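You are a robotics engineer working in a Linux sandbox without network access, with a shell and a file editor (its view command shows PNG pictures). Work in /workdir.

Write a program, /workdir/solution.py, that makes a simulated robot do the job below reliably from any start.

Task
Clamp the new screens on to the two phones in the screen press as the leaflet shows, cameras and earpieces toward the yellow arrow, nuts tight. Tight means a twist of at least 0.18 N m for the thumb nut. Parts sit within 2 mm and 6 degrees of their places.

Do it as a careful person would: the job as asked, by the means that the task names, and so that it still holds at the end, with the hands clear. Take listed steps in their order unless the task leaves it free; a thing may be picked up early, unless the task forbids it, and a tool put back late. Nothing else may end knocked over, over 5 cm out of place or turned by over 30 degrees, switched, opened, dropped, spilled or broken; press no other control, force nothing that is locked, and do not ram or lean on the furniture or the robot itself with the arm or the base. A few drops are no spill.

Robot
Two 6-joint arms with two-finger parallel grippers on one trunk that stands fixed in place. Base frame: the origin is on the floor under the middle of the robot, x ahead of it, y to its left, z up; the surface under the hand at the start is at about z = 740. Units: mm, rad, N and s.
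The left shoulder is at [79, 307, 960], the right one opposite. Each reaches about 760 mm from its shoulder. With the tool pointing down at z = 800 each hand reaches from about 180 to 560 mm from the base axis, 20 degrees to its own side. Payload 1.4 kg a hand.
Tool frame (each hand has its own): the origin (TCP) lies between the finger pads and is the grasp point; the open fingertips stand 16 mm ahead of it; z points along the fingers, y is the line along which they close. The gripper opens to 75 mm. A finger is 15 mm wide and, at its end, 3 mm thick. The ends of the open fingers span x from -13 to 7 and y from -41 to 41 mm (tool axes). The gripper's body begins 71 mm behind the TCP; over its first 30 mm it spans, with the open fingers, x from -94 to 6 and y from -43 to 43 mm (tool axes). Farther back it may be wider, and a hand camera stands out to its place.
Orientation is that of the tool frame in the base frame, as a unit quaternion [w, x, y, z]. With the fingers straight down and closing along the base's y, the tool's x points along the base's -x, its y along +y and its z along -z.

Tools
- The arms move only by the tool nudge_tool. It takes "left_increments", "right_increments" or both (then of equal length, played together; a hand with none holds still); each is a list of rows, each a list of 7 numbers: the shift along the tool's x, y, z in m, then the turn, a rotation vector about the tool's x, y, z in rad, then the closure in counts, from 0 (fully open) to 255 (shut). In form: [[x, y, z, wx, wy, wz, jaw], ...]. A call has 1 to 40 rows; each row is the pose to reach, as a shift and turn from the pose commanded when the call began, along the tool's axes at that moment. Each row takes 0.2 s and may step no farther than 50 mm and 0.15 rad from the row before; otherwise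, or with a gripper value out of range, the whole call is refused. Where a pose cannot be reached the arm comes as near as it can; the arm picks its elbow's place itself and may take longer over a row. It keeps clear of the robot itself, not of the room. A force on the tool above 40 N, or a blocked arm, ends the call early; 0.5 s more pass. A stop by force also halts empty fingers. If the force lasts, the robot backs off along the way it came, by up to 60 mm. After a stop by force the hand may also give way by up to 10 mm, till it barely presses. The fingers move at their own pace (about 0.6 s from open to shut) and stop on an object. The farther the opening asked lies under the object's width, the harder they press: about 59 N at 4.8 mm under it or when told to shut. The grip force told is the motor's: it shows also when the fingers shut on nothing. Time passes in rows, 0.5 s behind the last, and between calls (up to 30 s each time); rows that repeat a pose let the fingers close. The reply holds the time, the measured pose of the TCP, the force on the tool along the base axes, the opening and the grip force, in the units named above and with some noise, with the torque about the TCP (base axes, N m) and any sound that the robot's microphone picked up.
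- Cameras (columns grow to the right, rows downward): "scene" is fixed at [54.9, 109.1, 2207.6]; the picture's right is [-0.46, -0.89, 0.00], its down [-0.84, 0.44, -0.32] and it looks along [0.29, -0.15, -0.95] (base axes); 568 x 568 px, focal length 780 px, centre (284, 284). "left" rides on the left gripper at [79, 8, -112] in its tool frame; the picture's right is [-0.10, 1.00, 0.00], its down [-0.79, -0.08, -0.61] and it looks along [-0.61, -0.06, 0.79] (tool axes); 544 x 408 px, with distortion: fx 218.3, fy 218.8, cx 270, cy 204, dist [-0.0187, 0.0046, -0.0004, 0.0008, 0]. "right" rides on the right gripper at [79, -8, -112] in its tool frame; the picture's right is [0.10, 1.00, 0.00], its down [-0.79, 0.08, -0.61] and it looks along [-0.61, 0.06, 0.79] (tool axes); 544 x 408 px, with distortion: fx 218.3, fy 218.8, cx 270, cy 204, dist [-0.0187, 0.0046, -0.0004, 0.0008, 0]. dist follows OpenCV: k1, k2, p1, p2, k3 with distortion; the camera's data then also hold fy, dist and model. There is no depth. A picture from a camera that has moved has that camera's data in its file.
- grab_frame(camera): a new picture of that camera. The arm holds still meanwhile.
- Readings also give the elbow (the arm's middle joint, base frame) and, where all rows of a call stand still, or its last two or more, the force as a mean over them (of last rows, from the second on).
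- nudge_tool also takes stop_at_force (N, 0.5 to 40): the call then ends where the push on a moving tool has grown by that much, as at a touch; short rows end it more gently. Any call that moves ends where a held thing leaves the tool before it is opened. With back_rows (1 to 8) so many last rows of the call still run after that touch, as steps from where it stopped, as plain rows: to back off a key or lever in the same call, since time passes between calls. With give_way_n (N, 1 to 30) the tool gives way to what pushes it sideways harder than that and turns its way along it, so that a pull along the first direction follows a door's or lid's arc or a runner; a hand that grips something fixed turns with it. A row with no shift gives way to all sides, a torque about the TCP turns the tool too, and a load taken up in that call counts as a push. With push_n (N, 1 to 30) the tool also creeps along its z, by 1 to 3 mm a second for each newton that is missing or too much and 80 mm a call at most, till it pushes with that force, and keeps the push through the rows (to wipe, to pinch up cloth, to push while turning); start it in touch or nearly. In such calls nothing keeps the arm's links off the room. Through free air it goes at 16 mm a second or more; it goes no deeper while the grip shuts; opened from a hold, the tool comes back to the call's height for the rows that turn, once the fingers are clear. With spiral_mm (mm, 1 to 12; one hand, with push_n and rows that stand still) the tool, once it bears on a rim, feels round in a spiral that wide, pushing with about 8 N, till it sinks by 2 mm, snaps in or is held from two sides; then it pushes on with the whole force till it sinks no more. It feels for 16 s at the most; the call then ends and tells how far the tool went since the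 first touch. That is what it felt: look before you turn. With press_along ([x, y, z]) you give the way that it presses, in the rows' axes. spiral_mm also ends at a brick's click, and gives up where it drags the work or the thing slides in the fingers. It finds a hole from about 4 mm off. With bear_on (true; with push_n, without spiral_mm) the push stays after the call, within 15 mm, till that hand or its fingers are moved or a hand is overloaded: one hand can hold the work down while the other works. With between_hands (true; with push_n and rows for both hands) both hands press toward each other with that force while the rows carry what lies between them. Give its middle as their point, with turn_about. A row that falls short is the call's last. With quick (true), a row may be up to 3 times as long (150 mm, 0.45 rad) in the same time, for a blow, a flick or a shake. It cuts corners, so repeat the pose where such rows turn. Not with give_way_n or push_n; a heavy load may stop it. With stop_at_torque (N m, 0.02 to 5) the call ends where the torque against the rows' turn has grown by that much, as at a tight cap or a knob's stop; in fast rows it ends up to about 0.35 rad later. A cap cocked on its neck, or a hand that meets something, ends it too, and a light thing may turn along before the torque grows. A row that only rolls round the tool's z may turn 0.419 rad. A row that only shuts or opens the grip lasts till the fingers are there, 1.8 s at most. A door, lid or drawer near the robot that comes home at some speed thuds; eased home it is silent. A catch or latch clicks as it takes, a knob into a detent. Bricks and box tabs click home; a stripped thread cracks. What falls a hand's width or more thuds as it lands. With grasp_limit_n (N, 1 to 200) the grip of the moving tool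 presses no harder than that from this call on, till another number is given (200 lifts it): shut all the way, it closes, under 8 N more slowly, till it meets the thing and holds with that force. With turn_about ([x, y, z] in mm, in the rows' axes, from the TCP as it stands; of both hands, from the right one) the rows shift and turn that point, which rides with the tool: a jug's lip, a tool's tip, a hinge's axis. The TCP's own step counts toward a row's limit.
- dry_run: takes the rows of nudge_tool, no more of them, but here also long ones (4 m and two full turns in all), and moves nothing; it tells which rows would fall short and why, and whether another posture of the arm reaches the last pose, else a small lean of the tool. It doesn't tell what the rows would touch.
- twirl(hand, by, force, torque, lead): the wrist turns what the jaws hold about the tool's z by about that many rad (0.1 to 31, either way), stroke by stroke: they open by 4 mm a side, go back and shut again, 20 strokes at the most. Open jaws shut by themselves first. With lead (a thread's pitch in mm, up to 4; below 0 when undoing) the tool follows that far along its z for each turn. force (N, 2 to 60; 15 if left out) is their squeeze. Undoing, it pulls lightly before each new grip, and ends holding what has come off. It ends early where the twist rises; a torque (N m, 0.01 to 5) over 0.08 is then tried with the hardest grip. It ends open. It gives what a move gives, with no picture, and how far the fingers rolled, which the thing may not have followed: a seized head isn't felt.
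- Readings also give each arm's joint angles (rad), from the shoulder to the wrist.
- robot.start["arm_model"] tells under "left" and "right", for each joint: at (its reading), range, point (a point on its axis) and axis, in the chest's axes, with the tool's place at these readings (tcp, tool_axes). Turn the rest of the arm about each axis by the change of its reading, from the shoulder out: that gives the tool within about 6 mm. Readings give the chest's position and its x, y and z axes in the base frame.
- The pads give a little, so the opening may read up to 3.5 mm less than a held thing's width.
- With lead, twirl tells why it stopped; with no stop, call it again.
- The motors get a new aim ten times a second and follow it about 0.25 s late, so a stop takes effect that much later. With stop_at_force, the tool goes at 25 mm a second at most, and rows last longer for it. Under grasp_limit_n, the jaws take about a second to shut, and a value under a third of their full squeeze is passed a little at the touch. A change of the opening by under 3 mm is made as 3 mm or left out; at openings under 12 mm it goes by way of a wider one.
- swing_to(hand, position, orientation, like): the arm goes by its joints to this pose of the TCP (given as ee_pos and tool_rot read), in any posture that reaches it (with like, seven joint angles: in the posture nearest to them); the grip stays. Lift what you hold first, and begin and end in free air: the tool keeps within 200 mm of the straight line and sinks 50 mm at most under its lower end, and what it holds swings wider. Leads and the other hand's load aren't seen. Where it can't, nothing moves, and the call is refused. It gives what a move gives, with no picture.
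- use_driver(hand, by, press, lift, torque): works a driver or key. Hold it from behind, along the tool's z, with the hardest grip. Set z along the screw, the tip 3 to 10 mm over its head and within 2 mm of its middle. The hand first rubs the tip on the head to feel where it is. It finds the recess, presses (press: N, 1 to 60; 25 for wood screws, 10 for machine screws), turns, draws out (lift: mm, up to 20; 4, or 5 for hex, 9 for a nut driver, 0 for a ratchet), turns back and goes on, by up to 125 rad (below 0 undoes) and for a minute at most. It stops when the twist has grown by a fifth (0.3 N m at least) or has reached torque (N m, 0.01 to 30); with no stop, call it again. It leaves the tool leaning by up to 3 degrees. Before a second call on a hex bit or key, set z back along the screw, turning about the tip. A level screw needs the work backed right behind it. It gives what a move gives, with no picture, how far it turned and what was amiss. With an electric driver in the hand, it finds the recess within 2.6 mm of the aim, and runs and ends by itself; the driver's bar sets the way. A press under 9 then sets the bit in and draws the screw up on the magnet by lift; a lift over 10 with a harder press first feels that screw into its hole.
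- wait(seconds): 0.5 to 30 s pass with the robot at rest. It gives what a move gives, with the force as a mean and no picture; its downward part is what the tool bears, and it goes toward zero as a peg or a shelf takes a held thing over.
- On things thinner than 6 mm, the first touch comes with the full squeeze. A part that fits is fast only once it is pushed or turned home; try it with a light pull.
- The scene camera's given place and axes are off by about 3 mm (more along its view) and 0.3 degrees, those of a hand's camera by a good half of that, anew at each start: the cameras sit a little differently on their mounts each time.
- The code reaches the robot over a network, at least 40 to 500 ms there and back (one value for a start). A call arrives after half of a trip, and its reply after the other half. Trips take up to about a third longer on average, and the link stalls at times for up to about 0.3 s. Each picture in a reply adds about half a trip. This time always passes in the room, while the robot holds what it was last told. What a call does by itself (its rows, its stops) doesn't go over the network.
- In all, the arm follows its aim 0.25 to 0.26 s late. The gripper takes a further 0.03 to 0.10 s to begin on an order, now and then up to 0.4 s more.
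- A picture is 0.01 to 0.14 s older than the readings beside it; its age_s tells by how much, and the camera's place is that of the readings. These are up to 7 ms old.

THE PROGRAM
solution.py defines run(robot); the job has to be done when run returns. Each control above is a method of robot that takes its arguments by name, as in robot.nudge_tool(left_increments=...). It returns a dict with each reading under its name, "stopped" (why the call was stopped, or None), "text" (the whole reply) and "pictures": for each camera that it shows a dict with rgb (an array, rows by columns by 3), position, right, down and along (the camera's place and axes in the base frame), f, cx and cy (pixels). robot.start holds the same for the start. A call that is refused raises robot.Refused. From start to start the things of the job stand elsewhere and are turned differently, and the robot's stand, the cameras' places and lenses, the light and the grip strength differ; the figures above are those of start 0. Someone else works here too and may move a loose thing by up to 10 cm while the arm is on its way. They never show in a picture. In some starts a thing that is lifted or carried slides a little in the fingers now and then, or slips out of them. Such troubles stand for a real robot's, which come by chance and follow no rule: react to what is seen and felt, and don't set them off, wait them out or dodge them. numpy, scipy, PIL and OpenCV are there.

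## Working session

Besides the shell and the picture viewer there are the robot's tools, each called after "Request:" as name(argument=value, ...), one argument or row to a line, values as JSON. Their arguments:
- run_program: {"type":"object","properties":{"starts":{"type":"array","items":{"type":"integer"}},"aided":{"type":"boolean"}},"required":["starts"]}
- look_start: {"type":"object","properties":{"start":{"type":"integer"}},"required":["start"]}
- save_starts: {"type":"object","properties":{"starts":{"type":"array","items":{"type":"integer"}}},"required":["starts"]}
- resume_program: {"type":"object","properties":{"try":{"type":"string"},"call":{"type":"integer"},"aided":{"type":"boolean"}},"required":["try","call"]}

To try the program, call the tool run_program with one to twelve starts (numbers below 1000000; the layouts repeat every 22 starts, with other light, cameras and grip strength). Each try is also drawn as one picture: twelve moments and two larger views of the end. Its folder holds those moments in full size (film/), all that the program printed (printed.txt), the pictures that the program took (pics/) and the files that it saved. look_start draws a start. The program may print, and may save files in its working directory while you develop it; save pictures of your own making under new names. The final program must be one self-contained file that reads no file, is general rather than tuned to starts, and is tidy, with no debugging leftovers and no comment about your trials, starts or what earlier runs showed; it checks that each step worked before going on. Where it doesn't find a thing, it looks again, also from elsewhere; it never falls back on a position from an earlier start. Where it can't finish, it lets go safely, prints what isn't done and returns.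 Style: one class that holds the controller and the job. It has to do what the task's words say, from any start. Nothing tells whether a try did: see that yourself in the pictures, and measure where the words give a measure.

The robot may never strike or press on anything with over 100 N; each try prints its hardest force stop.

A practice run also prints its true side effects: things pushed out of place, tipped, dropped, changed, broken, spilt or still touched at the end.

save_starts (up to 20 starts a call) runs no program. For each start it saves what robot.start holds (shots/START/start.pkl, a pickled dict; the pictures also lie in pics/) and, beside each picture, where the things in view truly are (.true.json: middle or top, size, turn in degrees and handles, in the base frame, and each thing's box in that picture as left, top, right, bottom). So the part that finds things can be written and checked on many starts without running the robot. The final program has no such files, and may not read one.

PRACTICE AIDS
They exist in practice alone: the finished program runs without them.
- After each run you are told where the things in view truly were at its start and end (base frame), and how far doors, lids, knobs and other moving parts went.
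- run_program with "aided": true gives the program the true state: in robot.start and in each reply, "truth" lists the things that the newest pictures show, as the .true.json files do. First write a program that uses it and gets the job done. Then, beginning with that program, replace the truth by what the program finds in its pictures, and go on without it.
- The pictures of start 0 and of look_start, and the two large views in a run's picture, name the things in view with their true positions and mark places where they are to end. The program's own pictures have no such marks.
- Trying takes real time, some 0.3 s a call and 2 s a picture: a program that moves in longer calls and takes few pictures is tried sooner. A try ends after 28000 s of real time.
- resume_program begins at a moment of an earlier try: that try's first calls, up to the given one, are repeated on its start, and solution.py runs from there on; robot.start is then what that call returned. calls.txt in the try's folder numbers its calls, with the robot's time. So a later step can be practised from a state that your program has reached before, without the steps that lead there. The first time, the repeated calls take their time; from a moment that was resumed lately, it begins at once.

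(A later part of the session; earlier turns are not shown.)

View /workdir/runs/053_start138/film.png

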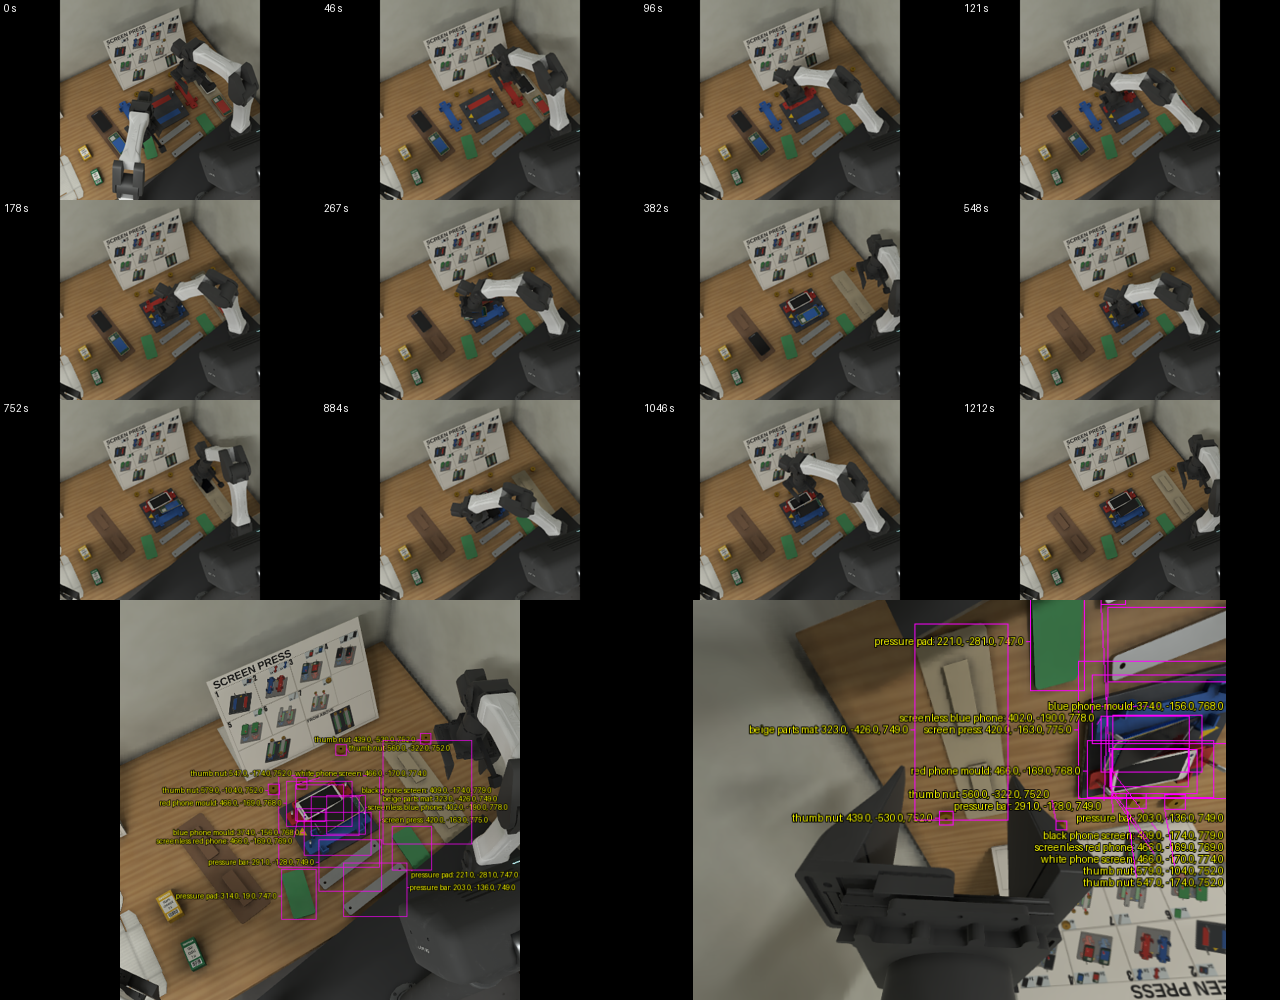

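```bash
cd /workdir && cp solution.py solution_053.py && cat src/e_job.py | sed -n '/    # Handling a part/,$p'; cat src/f_nut.py
```

```text
    # Handling a part.

    def lose(self, thing):
        thing.found, thing.known, thing.last = False, False, self.relate(thing, self.table)[0]

    def sight(self, arm, thing):
        """Looks at a thing that is about to be gripped, and takes it off the map if it has gone. A nut may just be hidden."""
        view = self.look(arm, *[self.press] * (thing.parent is self.press), thing)
        if thing.number in view.fits:
            return view
        if thing.kind == "nut" and self.visible_edges(view, thing, self.draw_labels(view))[1] < 0.4:
            return view
        self.lose(thing)
        if thing.tumbled:
            self.search(view, thing)
        raise RuntimeError(f"the {thing.name} is not where it was")

    def pick(self, thing, plan):
        def goal():
            return self.pose(thing) @ plan.grip

        arm, gap = plan.arm, self.jaw_gap(thing, plan.grip)
        self.use(arm)
        arm.jaw = 0
        if self.platform_room(arm, goal(), 75) < 3:
            self.set_jaws(arm, gap)
        thing.stances.append(goal())
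        self.travel(arm, raised(goal(), 45))
        view = self.sight(arm, thing)
        if thing.kind == "screen" and self.earpiece_ahead(view, thing) < -0.25:
            self.turn_round(thing)
            raise RuntimeError("the earpiece is at the other end")
        arm.jaw = closure(gap)
        tolerance = spread(2 if thing.kind == "nut" else 4, 1.5, 0.8, 0.8, 2.5, 2) * (1.5 if thing.tumbled else 1)
        room = self.clearance(goal(), thing, gap)
        if room < -0.5:
            raise RuntimeError(f"there is no room for the fingers beside the {thing.name}")
        try:
            self.servo(arm, arm.tool, goal, tolerance, lambda: self.sight(arm, thing), PLATE_TOP * (room < 8), give=3.5)
        except RuntimeError:
            if thing.tumbled:
                self.lose(thing)
            raise
        self.set_jaws(arm, 0, grasp_limit_n=self.SQUEEZE[thing.kind])
        if not self.grips(arm, thing):
            self.lose(thing)
            raise RuntimeError(f"the fingers missed the {thing.name}")
        self.hold(arm, thing)
        self.look(arm, thing)

    def hold(self, arm, thing):
        """Hangs a thing on the tool in the map; the fingers have centred it between them."""
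        thing.home = self.relate(thing, self.table)[0]
        if abs(thing.home[2, 3] - thing.rest) < 1 and thing.home[2, 2] > np.cos(DEG):
            self.spots.append(thing.home)
        self.attach(thing, arm.tool)
        arm.held = thing
        if thing.kind != "nut" and not thing.tumbled:
            across = thing.local[1, :2]
            thing.local = thing.local @ spin(-np.arctan(across[0] / across[1]))
        thing.local[1, 3] -= apply(thing.local, thing.middle)[1]
        self.loosen(thing, spread(0.7, 0.7, 0.2, 0.4, 0.3, 0.5))

    def let_go(self, arm, parent, place):
        """Opens the fingers just over a pose on the table or the press, and draws the hand away."""
        thing, arm.held = arm.held, None
        self.attach(thing, parent)
        self.settle(thing, place, spread(99, 99, 1.2, 0.7, 0.7, 999))
        self.set_jaws(arm, self.opening(arm) + 15)
        tool = self.pose(arm.tool)
        if thing.tumbled:
            self.lose(thing)
        self.glide(arm, self.within_reach(arm, tool @ frame((0, 0, -45)) if thing.tumbled else raised(tool, 45)))

    def set_down(self, arm, place):
        """Lays the held thing at a pose on the table. A nut that has tipped in the fingers is left to right itself."""
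        def goal():
            tip = pack(inv(gripped) @ thing.local)[3:] * (thing.kind == "nut" or thing.tumbled)
            return self.pose(self.table) @ raised(place, 1 + 8 * norm(tip)) @ frame(turn=tip)

        thing, gripped = arm.held, arm.held.local
        self.travel(arm, raised(goal(), 14) @ inv(thing.local))
        self.look(arm, thing)
        try:
            self.servo(arm, thing, goal, spread(3, 3, 2, 3, 3, 3), lambda: self.look(arm, thing))
        except RuntimeError:
            if self.pose(thing)[2, 3] > goal()[2, 3] + 20 or not self.grips(arm, thing):
                raise
        self.let_go(arm, self.table, place)

    def settle(self, thing, place, sigmas):
        """Tells the map that a thing has come to rest at this pose on its parent; a nut may be turned any way."""
        information = np.diag(sigmas**-2)
        if thing.kind == "nut":
            place = place @ spin(heading(inv(place) @ thing.local))
        self.loosen(thing, spread(0.7, 0.7, 2.5, 2, 2, 0.7))
        self.fuse(thing, thing.parent, information, information @ pack(inv(thing.local) @ place))

    def drag(self, thing, plan):
        """Sets the fingertips behind a thing or on it, and draws it over the table."""
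        def poised():
            return self.pose(thing) @ plan.grip @ frame((0, 0, -2 if plan.force else -18))

        def end():
            return plan.shift @ self.pose(thing) @ plan.end

        arm, way = plan.arm, plan.shift[:3, 3]
        self.use(arm)
        self.set_jaws(arm, plan.opening)
        self.travel(arm, raised(end(), 40))
        self.sight(arm, thing)
        try:
            self.glide(arm, raised(poised(), 11))
            self.servo(arm, arm.tool, poised, spread(2.5, 2, 2, 1.5, 3, 3), lambda: self.look(arm, thing))
            tool = self.pose(thing) @ plan.grip
            self.glide(arm, tool, 2)
            shares = np.r_[np.zeros(1 + plan.force), eased(norm(way) / 2.5)]
            down = np.outer(np.minimum(np.arange(len(shares)), plan.force + 0.5), (0, 0, -1))
            self.drive(arm, [self.aim(arm, blend(tool, end(), share)) for share in shares], down + np.outer(shares, way / norm(way)))
            self.drive(arm, [arm.joints])
        finally:
            self.glide(arm, raised(end(), 45))
        self.lose(thing)
        thing.last = plan.shift @ thing.last

    def misfit(self, thing, seat):
        """How far a part is shifted and turned from a pose in the press."""
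        return pack(inv(seat) @ self.relate(thing, self.press)[0])

    def watch(self, arm):
        """Looks at the press and at the part in the hand."""
        view = self.look(arm, self.press, arm.held)
        if arm.held.number not in view.fits and (arm.held is not self.black_screen or not self.sees_press(view)):
            raise RuntimeError(f"the {arm.held.name} has shifted in the fingers")
        return view

    def centre(self, arm, place, tolerance, straight=0.0, give=0.0):
        """Brings the held part to a pose in the press, which may lie straight mm deep in a pocket."""
        def observe():
            self.watch(arm)
            if straight and self.misfit(arm.held, place)[2] > 0.6 * straight:
                raise RuntimeError(f"the {arm.held.name} has caught on the mould")

        self.servo(arm, arm.held, lambda: self.pose(self.press) @ place, tolerance, observe, straight, give)

    def carrying(self, arm, place):
        """The tool's pose at which the held part has a pose in the press."""
        return self.pose(self.press) @ place @ inv(arm.held.local)

    def engage(self, arm, mouth, tolerance):
        """Lines the held part up over its posts and lowers it a little; if it sits on their tips, tries round about."""
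        thing = arm.held
        for x, y in ((0, 0), (0, 0), (1.5, 0), (-1.5, 0), (0, 1.3), (0, -1.3), (2.8, 0), (-2.8, 0)):
            place = frame((x, y, 0)) @ mouth
            self.centre(arm, raised(place, 4), tolerance)
            self.glide(arm, self.carrying(arm, raised(place, -4)), 1.3)
            self.watch(arm)
            self.debug("sunk", thing, mouth)
            miss = self.misfit(thing, place)
            if miss[2] + abs(miss[4]) * thing.size[0] / 2 < -0.8 and np.abs(miss[:2]).max() < 2.2:
                return
        raise RuntimeError(f"the {thing.name} does not go in")

    def lower(self, arm, seat):
        """Slides the held part down the posts, and works it to and fro where it catches."""
        thing, stuck = arm.held, False
        for number in range(14):
            before = self.misfit(thing, seat)[2]
            depth = min(before + stuck, 5 if stuck else 13 if before > 34 else 40)
            heights = np.linspace(before + 1.5 * stuck, before - depth, 19 if stuck else 13)
            path = [self.aim(arm, self.carrying(arm, raised(seat, height))) for height in heights]
            sway = np.sin(np.arange(len(path)) * np.pi / 3) * (4.5 if stuck else 1.2 * (depth < 14))
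            way = apply(spin((1 + number // 2 * 0.5) * np.pi / 2), self.pose(self.press)[:3, 0])
            self.drive(arm, path, np.outer(sway, way) - (0, 0, 1))
            self.watch(arm)
            self.debug("lowered", thing, seat)
            after = self.misfit(thing, seat)[2]
            if after < (4 if stuck else 1.5):
                return
            stuck = before - after < max(depth - 3, 1.5)
        raise RuntimeError(f"the {thing.name} is stuck")

    def slide_on(self, arm, seat):
        """Puts the held mould or bar over its posts."""
        mouth = raised(seat, POST_TOP - seat[2, 3])
        self.travel(arm, self.carrying(arm, raised(mouth, 14)))
        self.watch(arm)
        self.engage(arm, mouth, spread(0.8, 0.7, 3, 1.5, 1, 0.35))
        self.lower(arm, seat)
        self.drive(arm, [arm.joints])

    def set_on(self, arm, seat):
        """Puts the held nut over its post, and lowers it on to the thread."""
        mouth = raised(seat, POST_TOP - seat[2, 3])
        self.travel(arm, self.carrying(arm, raised(mouth, 14)))
        self.watch(arm)
        self.engage(arm, mouth, spread(0.7, 0.7, 3, 2, 2, 30))
        self.glide(arm, self.carrying(arm, seat), 1.3, (0, 0, -1))
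        self.watch(arm)
        self.debug("lowered", arm.held, seat)
        self.drive(arm, [arm.joints])

    def lay_in(self, arm, seat):
        """Brings the held part in between the posts, and centres it just over its seat in the mould."""
        thing = arm.held
        mouth = raised(seat, BRACKET_TOP - seat[2, 3])
        gate = frame((0, np.sign(seat[1, 3]) * 85, -8)) @ mouth
        if self.relate(thing, self.press)[0][1, 3] / gate[1, 3] > 0.9:
            self.travel(arm, self.carrying(arm, gate))
            self.look(arm, self.press, thing)
        self.travel(arm, self.carrying(arm, raised(mouth, 12)))
        self.watch(arm)
        self.centre(arm, raised(mouth, 4), spread(1.3, 1.3, 3, 2, 1.5, 1))
        gap, straight = {"screen": (3.2, 0), "phone": (1.8, 11)}.get(thing.kind, (1.8, 0))
        self.centre(arm, raised(seat, gap), spread(0.7, 0.6, 1.8, 1.5, 1.2, 0.6), straight, give=1)
        self.debug("lowered", thing, seat)

    def insert(self, arm, thing, seat):
        """Takes the held part to its seat, lets it go and looks where it has come to lie."""
        method = {"mould": self.slide_on, "bar": self.slide_on, "nut": self.set_on}.get(thing.kind, self.lay_in)
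        for tries_left in (2, 1, 0):
            try:
                method(arm, seat)
                break
            except RuntimeError as error:
                self.debug("HITCH", error)
                if not tries_left or not self.grips(arm, thing):
                    raise
        self.let_go(arm, self.press, seat)
        self.sight(arm, thing)
        self.debug("seated", thing, seat)

    # Running the nuts down.

    def nut_grip(self, nut, yaw, lean):
        """The tool's pose around a nut on its post."""
        return self.pose(self.press) @ frame(nut.local[:3, 3] + (0, 0, 1)) @ self.grip_pose(nut, yaw, lean)

    def plan_strokes(self, nut):
        """The arm and lean that turn a nut farthest in one stroke, and the yaws at which that begins and ends."""
        best = SimpleNamespace(merit=-np.inf)
        for arm, lean in itertools.product(self.arms, np.arange(0, 46, 5) * DEG):
            away = self.pose(nut)[:3, 3] - arm.shoulder
            yaws = np.arctan2(away[1], away[0]) - heading(self.pose(self.press)) + np.arange(105, -106, -5) * DEG
            costs = [self.stance_cost(arm, nut, self.pose(nut), inv(self.pose(nut)) @ self.nut_grip(nut, yaw, lean), 10)
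                     for yaw in yaws]
            for usable, run in itertools.groupby(zip(costs, yaws), lambda pair: pair[0] < 7):
                run = [yaw for _, yaw in run]
                merit = run[0] - run[-1] - 2.5 * lean
                if usable and len(run) > 8 and merit > best.merit:
                    best = SimpleNamespace(merit=merit, arm=arm, lean=lean, first=run[0], last=run[-1])
        if best.merit == -np.inf:
            raise RuntimeError("neither arm can turn the nut")
        return best

    def swivel(self, nut, plan, yaw, pitch=0.13, **options):
        """Turns the hand about a nut's post to this yaw, and gives the angle by which it went clockwise."""
        def present():
            across = self.relate(plan.arm.tool, self.press)[0][:2, 1]
            middle = (plan.first + plan.last) / 2
            return middle + np.angle(complex(across[1], -across[0]) * np.exp(-1j * middle))

        before = present()
        yaws = np.linspace(before, yaw, int(abs(yaw - before) / pitch) + 2)[1:]
        self.drive(plan.arm, [self.aim(plan.arm, self.nut_grip(nut, each, plan.lean)) for each in yaws], **options)
        return before - present()

    def nip_up(self, nut, plan, yaw):
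        """Goes on from this yaw in small steps, and tells whether the nut comes to hold the full twist at rest."""
        twists = [0.0]
        for yaw in np.arange(yaw - 0.06, plan.last, -0.06):
            self.swivel(nut, plan, yaw, 0.04)
            twists.append(self.reply[f"{plan.arm.name}_moment"][2])
            self.debug("twist", twists[-1], self.opening(plan.arm), self.reply[f"{plan.arm.name}_grasp_force"])
            if twists[-1] > self.NUT_TORQUE and sum(twists[-2:]) > 1.7 * self.NUT_TORQUE:
                return True
        return False

    def run_down(self, nut, gap=None):
        """Turns a nut stroke by stroke till it is this far over its bar or, with no gap given, till it is tight."""
        def start():
            return self.nut_grip(nut, plan.first, plan.lean)

        def observe():
            if not self.sees_press(self.look(arm, self.press, nut)):
                raise RuntimeError("the press is not where it was")

        if nut.tight:
            return
        plan = self.plan_strokes(nut)
        arm, tolerance = plan.arm, spread(3, 4, 2.5, 3, 3, 6)
        self.use(arm)
        arm.jaw = closure(50)
        self.travel(arm, raised(start(), 25))
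        for _ in range(int(75 / (plan.first - plan.last))):
            observe()
            self.debug("nut", nut.local[:3, 3] - (0, 0, BAR_TOP), "off", pack(inv(start()) @ self.pose(arm.tool))[:3])
            if np.abs(pack(inv(start()) @ self.pose(arm.tool)) / tolerance).max() > 1:
                self.servo(arm, arm.tool, start, tolerance, observe)
            to_go = (nut.local[2, 3] - BAR_TOP - (-9 if gap is None else gap)) * 2 * np.pi / PITCH
            if to_go < 1:
                return
            self.set_jaws(arm, 0, grasp_limit_n=self.NUT_SQUEEZE)
            if not self.grips(arm, nut):
                raise RuntimeError("the fingers missed the nut")
            turned = self.swivel(nut, plan, max(plan.last, plan.first - to_go), stop_at_torque=0.2)
            nut.local[2, 3] = max(nut.local[2, 3] - turned * PITCH / (2 * np.pi), BAR_TOP)
            self.loosen(nut, spread(0.02, 0.02, 0.12, 0.1, 0.1, 0))
            self.debug("stroke", round(turned, 2), self.reply[f"{arm.name}_moment"][2], self.reply["stopped"])
            nut.tight = self.reply["stopped"] and nut.local[2, 3] < BAR_TOP + 1.5 and self.nip_up(nut, plan, plan.first - turned)
            self.set_jaws(arm, 50)
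            if nut.tight:
                return
            self.swivel(nut, plan, plan.first)
        raise RuntimeError("the nut does not come tight")

    # The job.

    def sees_press(self, view):
        return any(number == self.press.number or self.nodes[number].parent is self.press for number in view.fits)

    def is_seated(self, thing, seat):
        """Whether a part sits in its place; if so, the map is told that it rests there."""
        if not thing.found:
            return False
        yaw = heading(self.relate(thing, self.press)[0])
        seat = seat @ spin({"nut": yaw, "phone": 0, "screen": 0}.get(thing.kind, np.pi * round(yaw / np.pi)))
        miss = self.misfit(thing, seat)
        on_posts = thing.kind in ("mould", "bar", "nut")
        highest = miss[2] + np.abs(miss[[4, 3]]) @ thing.size[:2] / 2
        if abs(miss[5]) > 5 * DEG or (np.r_[norm(miss[:2]), abs(miss[2]), highest] > np.r_[2, 1.3, 2.5] + on_posts).any():
            return False
        self.attach(thing, self.press)
        play = 0.3 if on_posts else 99
        self.settle(thing, seat, spread(play, play, 0.2, 0.15, 0.15, play))
        return True

    def free_hands(self):
        """After a mishap: lays back what a hand still holds, and brings the open hands up."""
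        for arm in self.arms:
            thing = arm.held
            if thing is not None and self.grips(arm, thing):
                self.set_down(arm, thing.home)
            elif thing is not None:
                self.lose(thing)
                arm.held = None
            elif arm.jaw == 255:
                self.set_jaws(arm, self.opening(arm) + 14)
            if not arm.parked:
                self.rise(arm)

    def persist(self, step, tries):
        """Repeats a step till it tells that it has worked."""
        mishap = None
        for _ in range(tries):
            try:
                if mishap:
                    self.free_hands()
                mishap = None
                if step() is not False:
                    return
            except (RuntimeError, self.robot.Refused) as error:
                mishap = error
                print(f"Trying again: {error}.")
                self.debug("TROUBLE", error)
        raise RuntimeError(mishap or "a part does not stay in its place")

    def find(self, things):
        """Puts things on the map that may lie anywhere on the table."""
        try:
            self.persist(partial(self.survey, things), 2)
        except RuntimeError:
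            missing = [thing.name for thing in things if not thing.found]
            if missing:
                raise LookupError("there is no sign of the " + ", the ".join(missing))

    @staticmethod
    def lift_over(thing, seat):
        return POST_TOP + 8 - seat[2, 3] if thing.kind in ("mould", "bar", "nut") else 20

    def advance(self, thing, seat):
        """Takes a part to its seat, or else to a better place on the way; tells whether it sits there."""
        if not thing.found and not self.survey([thing], near=apply(self.pose(self.table), thing.last[:3, 3])):
            thing.last = None
            self.find([thing])
        if self.is_seated(thing, seat):
            return True
        start, goal, lift = self.pose(thing), self.pose(self.press) @ seat, self.lift_over(thing, seat)
        plan = relay = None
        if not thing.tumbled:
            plan = self.plan(thing, start, goal, lift)
            unsure = thing is self.black_screen and self.relate(thing, self.table)[0][2, 3] > PLATE_TOP
            cost = plan.cost if plan and not unsure else np.inf
            relay = cost > 50 and self.plan(thing, start, start, rough=True) and self.plan_relay(thing, goal, lift, cost - 12)
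        if thing.tumbled or (thing.kind == "nut" and not plan and not relay):
            thing.tumbled, relay = True, self.plan_tipping(thing)
        if relay:
            self.pick(thing, relay[0])
            self.set_down(relay[0].arm, relay[1])
        elif plan:
            self.pick(thing, plan)
            self.insert(plan.arm, thing, seat @ plan.turn)
        else:
            self.drag(thing, self.plan_drag(thing))
        return self.is_seated(thing, seat)

    def install(self, things, seats):
        """Seats a set of parts, the easiest first; parts that are alike go wherever they go best."""
        costs = np.zeros((len(things), len(seats)))
        for (i, thing), (j, seat) in itertools.product(enumerate(things), enumerate(seats)):
            plan = self.plan(thing, self.pose(thing), self.pose(self.press) @ seat, self.lift_over(thing, seat))
            way = norm(self.misfit(thing, seat)[:2])
            costs[i, j] = np.inf if thing.name != things[j].name else (plan.cost if plan else 150) + way / 20
        for i, j in sorted(zip(*linear_sum_assignment(costs)), key=lambda pair: costs[pair]):
            self.persist(partial(self.advance, things[i], seats[j]), 12)
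            things[i].done = True

    def assemble(self):
        self.find(self.things)
        for thing in self.phones + self.screens:
            self.add_tray(thing)
        height, sides = PLATE_TOP + self.moulds[0].size[2], (BAY_Y, -BAY_Y)
        self.install(self.moulds, [frame((0, y, PLATE_TOP)) for y in sides])
        for pair in (self.phones, self.screens, self.pads):
            self.install(pair, [frame((*mould.local[:2, 3], height)) for mould in self.moulds])
            height += pair[0].size[2]
        self.install(self.bars, [frame((0, y, height)) for y in sides])
        self.install(self.nuts, [frame((x, y, THREAD_TOP)) for x in (POST_X, -POST_X) for y in sides])
        self.clamp()

    def clamp(self):
        """A bar would tip under a single nut, so one waits just over it while the other is tightened."""
        for side in (1, -1):
            near, far = sorted((nut for nut in self.nuts if nut.local[1, 3] * side > 0), key=lambda nut: nut.local[0, 3])
            for nut, gap in ((near, 0.6), (far, None), (near, None)):
                self.persist(partial(self.run_down, nut, gap), 4)

    def run(self):
        try:
            self.assemble()
            print("Both screens are clamped on, and all four nuts are tight.")
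        except (RuntimeError, LookupError) as error:
            print(f"Giving up: {error}.")
            print("Not in place:", ", ".join(thing.name for thing in self.things[1:] if not thing.done) or "nothing")
            print("Nuts that are not tight:", sum(not nut.tight for nut in self.nuts))
        for step in (self.free_hands, *[partial(self.park, arm) for arm in self.arms]):
            try:
                step()
            except (RuntimeError, self.robot.Refused) as error:
                print(f"While clearing the hands: {error}.")
```

```bash
cd /workdir && ls runs/053_start138 && ls runs/053_start138/pics | wc -l && grep -n -i -E "stopp|left the" runs/053_start138/calls.txt | cut -c1-250 | head; sed -n '1,6p' runs/053_start138/calls.txt | cut -c1-250; grep -n grasp_limit runs/053_start138/calls.txt | cut -c1-200
```

```text
calls.txt
film
film.png
pics
printed.txt
solution.py
510
1 1.2 s nudge_tool
2 2.0 s swing_to
3 7.9 s nudge_tool
4 9.2 s nudge_tool
5 10.0 s swing_to
6 12.6 s nudge_tool
```

```bash
cd /workdir && cat mk.sh; cat exp/replay.py | head -60; ls exp src
```

```text
#!/bin/bash
# mk.sh script [run call] : dev build, optionally with an embedded checkpoint
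cd /workdir; cat src/[a-f]_*.py exp/dev.py exp/$1.py > solution.py
[ -n "$2" ] && python3 -c "
import base64,zlib
print('STATE = ($3,', base64.b64encode(zlib.compress(open('runs/$2/ck$3.pkl','rb').read())), ')')" >> solution.py
python3 -c "import solution"
"""usage: replay.py RUN [call numbers to draw]; replays the log through the program kept in the run folder (or the current one with --cur)."""
import sys,pickle,glob,importlib.util,os
import numpy as np, cv2
def load(path):
    sp=importlib.util.spec_from_file_location('sol',path); m=importlib.util.module_from_spec(sp); sp.loader.exec_module(m); return m
def folder(r): return glob.glob(f'/workdir/runs/{r}*')[0] if not os.path.isdir(f'/workdir/runs/{r}') else f'/workdir/runs/{r}'
def logof(r): return pickle.load(open(folder(r)+'/log.pkl','rb'))
def decode(c): return {**c,'pictures':{a:{**b,'rgb':cv2.imdecode(b['rgb'],1)} for a,b in c['pictures'].items()}}
class End(BaseException): pass
class Play:
    class Refused(Exception): pass
    def __init__(s,r,stop=10**9): s.start,s.all=logof(r); s.log=[]; s.stop=stop
    def __getattr__(s,n):
        def f(**k):
            if len(s.log)>=min(len(s.all),s.stop): raise End
            m,_,c=s.all[len(s.log)]
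            if m!=n: print('diverged at',len(s.log),m,n); raise End
            s.log.append(0)
            if isinstance(c,str): raise s.Refused(c)
            return decode(c)
        return f
def overlay(m,job,view,sc=2):
    im=cv2.resize(np.ascontiguousarray(view.picture['rgb']),None,fx=sc,fy=sc,interpolation=cv2.INTER_CUBIC); dr=job.draw_labels(view)
    for t in job.things:
        if not t.found: continue
        e,_=job.visible_edges(view,t,dr)
        if len(e.points)==0: continue
        M=job.relate(t,view.arm.camera)[0]; uv,_=job.trace(view,M,e.points,e.along); f,o,g=job.match_edges(view,e,M,1.5)
        for a,b,gg in zip(uv,f,g):
            x,y=np.round((a+.5)*sc-.5).astype(int); im[y:y+1+(sc>2),x:x+1+(sc>2)]=(0,255,0) if gg and np.linalg.norm(a-b)<.6 else (255,255,0) if gg else (255,0,255)
    return im
if __name__=='__main__':
    args=[a for a in sys.argv[2:] if not a.startswith('--')]; want=list(map(int,args)); zoom='--zoom' in sys.argv; ims=[]
    if '--raw' in sys.argv:
        _,L=logof(sys.argv[1])
        for k in want:
            while not L[k-1][0]=='grab_frame': k-=1
            sc=4 if zoom else 2; ims.append(cv2.resize(list(decode(L[k-1][2])['pictures'].values())[0]['rgb'],None,fx=sc,fy=sc,interpolation=cv2.INTER_CUBIC))
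    else:
        m=load('/workdir/solution.py'); rb=Play(sys.argv[1],max(want) if want else 10**9)
        class J(m.Dev):
            def track(s,view,*a,**k):
                super().track(view,*a,**k)
                if len(rb.log) in want: ims.append(overlay(m,s,view,4 if zoom else 2))
        job=m.restore(J,rb) if m.STATE else J(rb)
        try: m.script(job)
        except (End,RuntimeError) as e: print('end',repr(e))
        open('/workdir/v/replay.txt','w').write('\n'.join(job.lines)+'\n')
    if ims:
        ims=[im[420:980,720:1440] if zoom else im[:570,130:950] for im in ims]
        if len(ims)>1: ims+=[ims[0]*0]*(len(ims)%2); ims=[np.hstack(ims[i:i+2]) for i in range(0,len(ims),2)]
        cv2.imwrite('/workdir/v/a.png',np.vstack(ims)[...,::-1])
exp:
b1.py
b2.py
base.py
body.py
body2.py
c1.py
c2.py
c3.py
c4.py
c5.py
c6.py
c7.py
cal.py
ck.py
dev.py
dg.py
ds.py
dsn.py
dv.py
e1.py
e2.py
e3.py
ed.py
fake.py
fp.py
fp2.py
fp3.py
g1.py
k1.py
k2.py
k3.py
k4.py
mcache.py
mfeat.py
mkck.py
mkend.py
mrun.py
msee.py
mshow.py
nutcov.py
ov.py
p1.py
p2.py
p3.py
plans.py
q1.py
q2.py
q3.py
r1.py
r10.py
r11.py
r12.py
r2.py
r3.py
r4.py
r5.py
r6.py
r7.py
r8.py
r9.py
replay.py
riser.py
riser2.py
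s1.py
s2.py
srch.py
t1.py
t2.py
txt.py
vis0.py
w1.py
w2.py
w3.py
w4.py
w5.py
x1.py
x10.py
x2.py
x3.py
x4.py
x5.py
x6.py
x7.py
x8.py
x9.py
z.py
z1.py
z2.py
z3.py
z4.py
z5.py

src:
a_head.py
b_map.py
c_see.py
d_move.py
e_job.py
f_nut.py
```

```bash
cd /workdir && ls runs/053_start138/pics | grep png | tr '\n' ' ' | cut -c1-4500; awk '$2>380 && $2<900' runs/053_start138/calls.txt | awk '{printf "%s:%s:%s ", $1,$2,substr($4,1,1)}' | cut -c1-4000
```

```text
000_left.png 000_right.png 000_scene.png 008_right.png 011_right.png 014_right.png 018_left.png 022_right.png 026_right.png 029_right.png 031_right.png 034_right.png 036_right.png 039_right.png 042_right.png 044_right.png 047_right.png 049_right.png 052_right.png 054_right.png 057_right.png 059_right.png 062_right.png 065_right.png 067_right.png 072_right.png 075_right.png 077_right.png 080_right.png 082_right.png 084_right.png 087_right.png 091_right.png 093_right.png 096_right.png 098_right.png 100_right.png 105_right.png 108_right.png 110_right.png 112_right.png 114_right.png 117_right.png 119_right.png 121_right.png 123_right.png 126_right.png 128_right.png 130_right.png 133_right.png 136_right.png 139_right.png 141_right.png 143_right.png 145_right.png 149_right.png 151_right.png 153_right.png 156_right.png 158_right.png 161_right.png 164_right.png 166_right.png 168_right.png 170_right.png 173_right.png 175_right.png 177_right.png 179_right.png 181_right.png 184_right.png 188_left.png 190_left.png 192_left.png 194_left.png 197_left.png 199_left.png 201_left.png 207_right.png 209_right.png 211_right.png 213_right.png 217_right.png 219_right.png 221_right.png 223_right.png 225_right.png 228_right.png 231_right.png 233_right.png 235_right.png 237_right.png 239_right.png 241_right.png 244_right.png 246_right.png 248_right.png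 250_right.png 254_right.png 256_right.png 258_right.png 261_right.png 263_right.png 265_right.png 267_right.png 269_right.png 271_right.png 273_right.png 276_right.png 278_right.png 280_right.png 282_right.png 284_right.png 286_right.png 288_right.png 290_right.png 292_right.png 295_right.png 297_right.png 299_right.png 301_right.png 303_right.png 305_right.png 307_right.png 309_right.png 311_right.png 313_right.png 316_right.png 318_right.png 320_right.png 322_right.png 324_right.png 326_right.png 328_right.png 330_right.png 332_right.png 335_right.png 337_right.png 339_right.png 341_right.png 343_right.png 345_right.png 347_right.png 349_right.png 351_right.png 353_right.png 356_right.png 358_right.png 360_right.png 362_right.png 364_right.png 366_right.png 368_right.png 370_right.png 372_right.png 374_right.png 376_right.png 379_right.png 381_right.png 383_right.png 385_right.png 387_right.png 389_right.png 391_right.png 393_right.png 395_right.png 397_right.png 399_right.png 401_right.png 404_right.png 406_right.png 408_right.png 410_right.png 412_right.png 414_right.png 416_right.png 418_right.png 420_right.png 422_right.png 424_right.png 427_right.png 429_right.png 431_right.png 433_right.png 435_right.png 437_right.png 442_right.png 444_right.png 446_right.png 448_right.png 451_right.png 453_right.png 455_right.png 457_right.png 459_right.png 461_right.png 463_right.png 465_right.png 467_right.png 469_right.png 471_right.png 473_right.png 475_right.png 477_right.png 480_right.png 482_right.png 484_right.png 486_right.png 488_right.png 491_right.png 494_right.png 496_right.png 498_right.png 501_right.png 503_right.png 509_right.png 511_right.png 513_right.png 515_right.png 517_right.png 520_right.png 522_right.png 524_right.png 526_right.png 528_right.png 530_right.png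 532_right.png 534_right.png 536_right.png 539_right.png 541_right.png 543_right.png 545_right.png 547_right.png 549_right.png 551_right.png 553_right.png 555_right.png 562_right.png 564_right.png 566_right.png 568_right.png 573_right.png 575_right.png 578_right.png 580_right.png 583_right.png 585_right.png 587_right.png 589_right.png 594_right.png 596_right.png 599_right.png 601_right.png 605_right.png 
171:381.9:n 172:389.8:n 173:389.9:g 174:394.5:n 175:394.6:g 176:397.8:n 177:397.9:g 178:400.1:n 179:400.2:g 180:410.4:n 181:415.7:n 182:415.8:g 183:418.8:n 184:418.9:g 185:421.9:n 186:422.1:g 187:425.1:n 188:425.2:g 189:428.2:n 190:428.3:g 191:429.7:n 192:431.7:n 193:431.8:g 194:440.7:n 195:440.8:g 196:444.7:n 197:444.8:g 198:447.9:n 199:448.0:g 200:450.2:n 201:450.4:g 202:458.7:n 203:458.8:g 204:461.8:n 205:461.9:g 206:464.9:n 207:465.1:g 208:468.1:n 209:468.2:g 210:471.2:n 211:471.3:g 212:474.3:n 213:474.4:g 214:475.8:n 215:477.8:n 216:481.9:n 217:482.0:g 218:485.8:n 219:485.9:g 220:489.1:n 221:489.2:g 222:492.4:n 223:492.5:g 224:495.6:n 225:495.8:g 226:499.0:n 227:499.1:g 228:502.2:n 229:502.4:g 230:505.5:n 231:505.6:g 232:507.8:n 233:507.9:g 234:516.0:n 235:516.1:g 236:519.2:n 237:519.3:g 238:522.3:n 239:522.5:g 240:525.5:n 241:525.6:g 242:528.7:n 243:528.8:g 244:532.0:n 245:532.1:g 246:535.1:n 247:535.3:g 248:538.3:n 249:538.4:g 250:541.5:n 251:541.6:g 252:544.6:n 253:544.7:g 254:547.8:n 255:547.9:g 256:550.9:n 257:551.0:g 258:554.1:n 259:554.2:g 260:557.3:n 261:557.4:g 262:560.5:n 263:560.7:g 264:563.8:n 265:563.9:g 266:567.0:n 267:567.1:g 268:570.2:n 269:570.3:g 270:573.4:n 271:573.5:g 272:576.5:n 273:576.7:g 274:579.8:n 275:579.9:g 276:582.9:n 277:583.0:g 278:586.0:n 279:586.2:g 280:589.2:n 281:589.4:g 282:592.4:n 283:592.5:g 284:595.6:n 285:595.8:g 286:598.3:n 287:598.5:g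 288:601.5:n 289:601.6:g 290:604.7:n 291:604.8:g 292:607.8:n 293:608.0:g 294:611.1:n 295:611.2:g 296:614.4:n 297:614.5:g 298:617.6:n 299:617.7:g 300:620.7:n 301:620.8:g 302:623.9:n 303:624.0:g 304:627.1:n 305:627.4:g 306:630.5:n 307:630.6:g 308:633.7:n 309:633.8:g 310:636.9:n 311:637.1:g 312:640.1:n 313:640.2:g 314:643.3:n 315:643.4:g 316:646.5:n 317:646.6:g 318:649.6:n 319:649.8:g 320:652.8:n 321:653.0:g 322:656.0:n 323:656.1:g 324:659.2:n 325:659.3:g 326:661.9:n 327:662.0:g 328:665.0:n 329:665.2:g 330:668.2:n 331:668.3:g 332:671.5:n 333:671.6:g 334:674.7:n 335:674.8:g 336:677.8:n 337:677.9:g 338:681.0:n 339:681.1:g 340:684.1:n 341:684.2:g 342:687.2:n 343:687.4:g 344:690.4:n 345:690.5:g 346:693.6:n 347:693.7:g 348:696.8:n 349:696.9:g 350:700.0:n 351:700.1:g 352:703.1:n 353:703.3:g 354:706.3:n 355:706.4:g 356:709.5:n 357:709.6:g 358:712.6:n 359:712.7:g 360:715.8:n 361:715.9:g 362:718.9:n 363:719.0:g 364:722.1:n 365:722.2:g 366:725.3:n 367:725.4:g 368:728.4:n 369:728.5:g 370:731.6:n 371:731.7:g 372:734.8:n 373:734.9:g 374:743.0:n 375:743.2:g 376:746.2:n 377:746.4:g 378:749.3:n 379:749.5:g 380:752.4:n 381:752.6:g 382:755.5:n 383:755.7:g 384:758.6:n 385:758.8:g 386:761.8:n 387:761.9:g 388:764.9:n 389:765.0:g 390:768.0:n 391:768.1:g 392:769.5:n 393:771.5:n 394:773.4:n 395:776.0:n 396:776.2:g 397:780.0:n 398:780.1:g 399:783.2:n 400:783.4:g 401:786.2:n 402:786.4:g 403:794.2:n 404:794.4:g 405:797.5:n 406:797.6:g 407:800.7:n 408:800.8:g 409:803.8:n 410:803.9:g 411:807.0:n 412:807.1:g 413:810.1:n 414:810.2:g 415:813.2:n 416:813.4:g 417:816.4:n 418:816.5:g 419:819.6:n 420:819.7:g 421:822.7:n 422:822.8:g 423:825.9:n 424:826.0:g 425:829.0:n 426:829.1:g 427:832.2:n 428:832.3:g 429:835.4:n 430:835.5:g 431:838.5:n 432:838.7:g 433:841.7:n 434:841.8:g 435:844.9:n 436:845.0:g 437:848.0:n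 438:848.1:g 439:851.2:n 440:851.3:g 441:853.2:n 442:855.2:n 443:855.3:g 444:857.0:n 445:862.8:n 446:863.0:g 447:876.3:n 448:876.4:g 449:880.3:n 450:880.4:g 451:883.6:n 452:883.7:g 453:886.1:n 454:886.3:g 455:891.1:n 456:892.7:n 457:893.9:n 458:894.8:s 459:899.0:n 460:899.1:g 
```

```bash
cd /workdir && ./mk.sh x5 && echo ok
```

```text
ok
```

Request:
run_program(
  starts=[138],
)

```text
start 138: the program ran to its end; ended at 2010 s after 767 calls; force stops 0; side effects: none; picture: runs/054_start138/film.png
truly, at the start (base frame, mm): screen press middle [420.0, -162.0, 775.0], turned -8.0 degrees; blue phone mould middle [502.0, -5.0, 754.0], turned -96.0 degrees; screenless blue phone middle [417.0, 127.0, 758.0], turned -90.0 degrees; black phone screen middle [569.0, 128.0, 756.0], turned -90.0 degrees; pressure pad middle [314.0, 19.0, 747.0], turned -112.0 degrees; pressure bar middle [203.0, -136.0, 749.0], turned -1.0 degrees; red phone mould middle [419.0, -314.0, 754.0], turned -99.0 degrees; screenless red phone middle [247.0, -412.0, 758.0], turned -98.0 degrees; white phone screen middle [398.0, -434.0, 756.0], turned -98.0 degrees; pressure pad middle [221.0, -281.0, 747.0], turned -98.0 degrees; pressure bar middle [291.0, -128.0, 749.0], turned -1.0 degrees; thumb nut middle [579.0, -104.0, 752.0], turned -106.0 degrees; thumb nut middle [547.0, -174.0, 752.0], turned -90.0 degrees; thumb nut middle [560.0, -322.0, 752.0], turned -163.0 degrees; thumb nut middle [439.0, -530.0, 752.0], turned 34.0 degrees; beige parts mat middle [322.0, -423.0, 749.0], turned -98.0 degrees
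truly, at the end (base frame, mm): screen press middle [420.0, -162.0, 775.0], turned -8.0 degrees; blue phone mould middle [375.0, -157.0, 768.0], turned -8.0 degrees; screenless blue phone middle [375.0, -157.0, 769.0], turned -8.0 degrees; black phone screen middle [375.0, -156.0, 773.0], turned -8.0 degrees; pressure pad middle [465.0, -169.0, 778.0], turned 172.0 degrees; pressure bar middle [374.0, -156.0, 787.0], turned -8.0 degrees; red phone mould middle [465.0, -169.0, 768.0], turned -8.0 degrees; screenless red phone middle [465.0, -169.0, 769.0], turned -8.0 degrees; white phone screen middle [465.0, -169.0, 773.0], turned -8.0 degrees; pressure pad middle [374.0, -156.0, 778.0], turned -8.0 degrees; pressure bar middle [465.0, -169.0, 787.0], turned -8.0 degrees; thumb nut middle [477.0, -90.0, 800.0], turned -124.0 degrees; thumb nut middle [386.0, -77.0, 800.0], turned 174.0 degrees; thumb nut middle [454.0, -248.0, 800.0], turned 29.0 degrees; thumb nut middle [363.0, -235.0, 800.0], turned 93.0 degrees; beige parts mat middle [322.0, -423.0, 749.0], turned -98.0 degrees
truly, parts that move: return box right front ear turns from 90 (shut) to 0 (open) degrees: 0 at the start, 0 to 0 on the way, 0 at the end
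Trying again: stopped in row 12 (right hand): the held thing left the tool; the commanded pose is now the measured one.
Both screens are clamped on, and all four nuts are tight.
calls 767 real 3162 cpu 133
```

```bash
cd /workdir && cat > exp/sheet.py <<'E'
import sys,cv2,numpy as np,glob
run=sys.argv[1]; ims=[]
for n in sys.argv[2:]:
    f=glob.glob(f'runs/{run}/pics/{int(n):03d}_*.png')[0]
    im=cv2.imread(f)[:290,70:470].copy(); cv2.putText(im,n,(4,18),0,.6,(0,255,255),2); ims.append(im)
while len(ims)%4: ims.append(ims[0]*0)
cv2.imwrite('v/a.png',np.vstack([np.hstack(ims[i:i+4]) for i in range(0,len(ims),4)]))
E
python3 exp/sheet.py 053_start138 225 231 250 254 258 273 276 292 295 297 313 316 332 353 376 401
```

```text
(no output)
```

View /workdir/v/a.png

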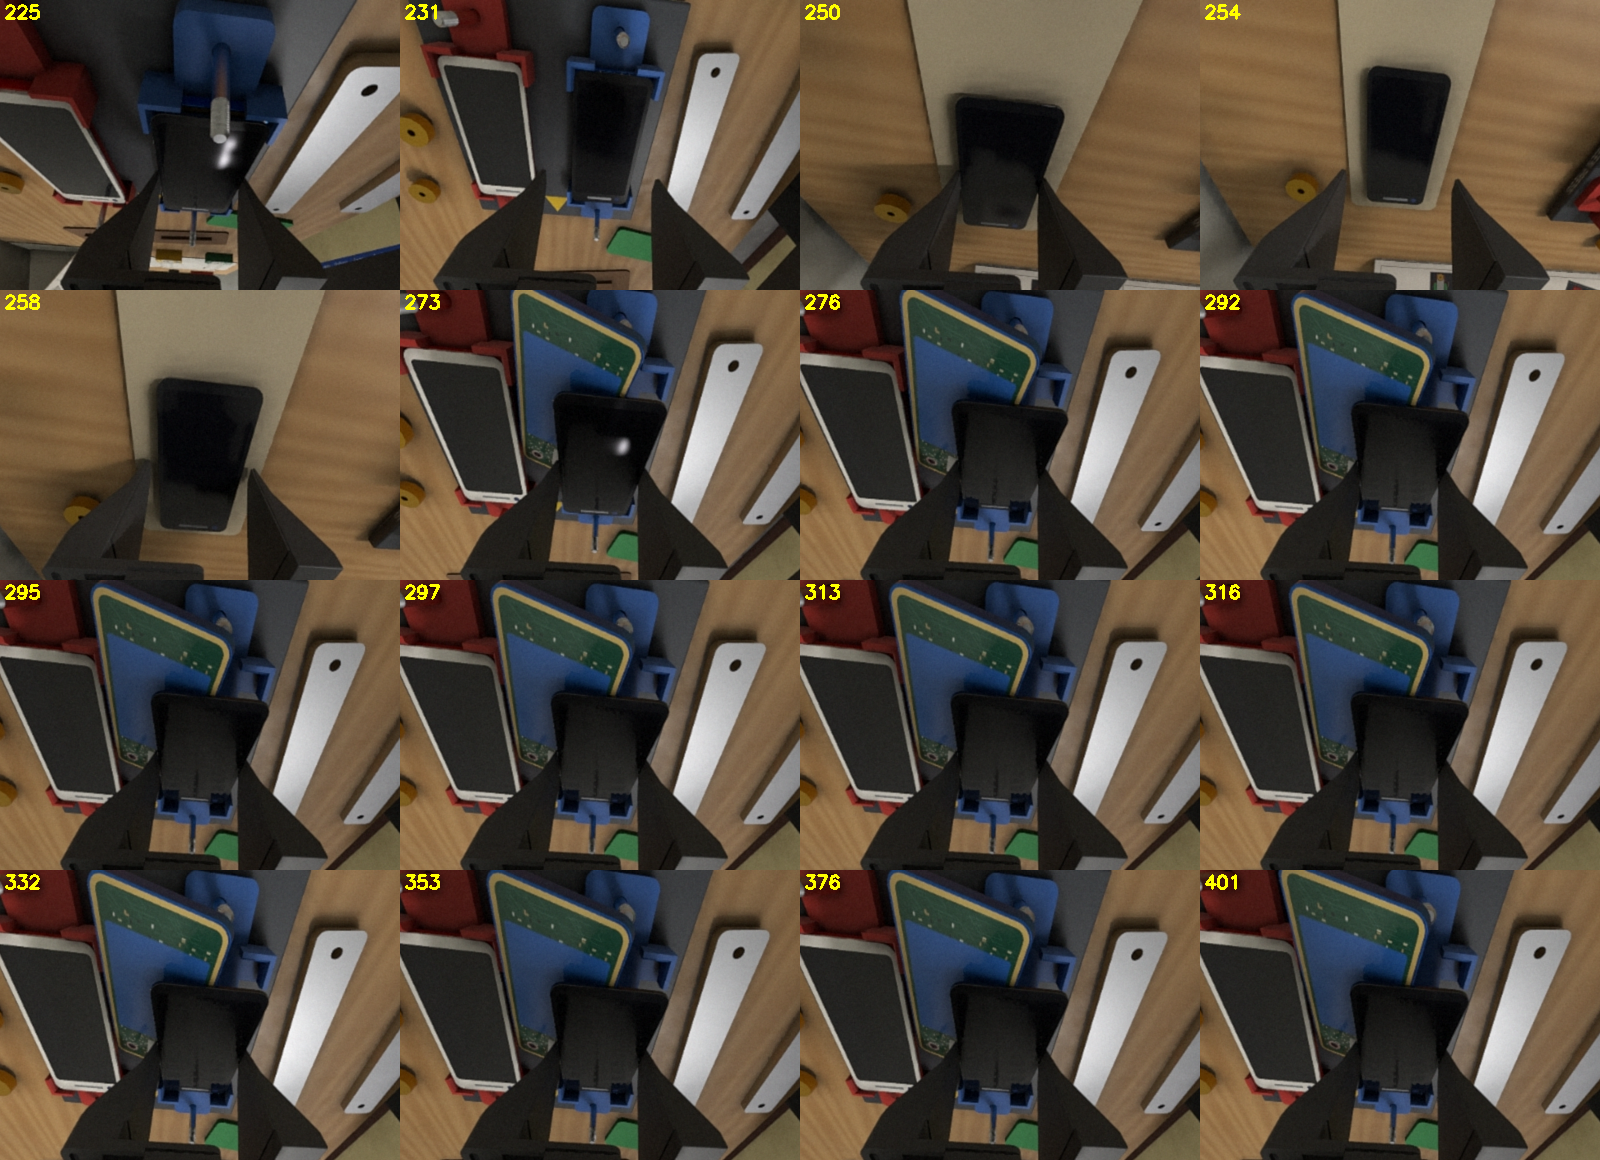

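```bash
cd /workdir && cat > exp/sheet2.py <<'E'
import sys,cv2,numpy as np,glob
run=sys.argv[1]; ims=[]
for n in sys.argv[2:]:
    f=glob.glob(f'runs/{run}/pics/{int(n):03d}_*.png')[0]
    im=cv2.imread(f)[20:270,160:380]; im=(255*(im/255.)**.6).astype('uint8'); im=cv2.resize(im,None,fx=2,fy=2,interpolation=cv2.INTER_CUBIC); cv2.putText(im,n,(4,18),0,.6,(0,255,255),2); ims.append(im)
while len(ims)%4: ims.append(ims[0]*0)
cv2.imwrite('v/a.png',np.vstack([np.hstack(ims[i:i+4]) for i in range(0,len(ims),4)]))
E
python3 exp/sheet2.py 053_start138 219 221 223 225 228 231 233 237 239 241 244 246
```

```text
(no output)
```

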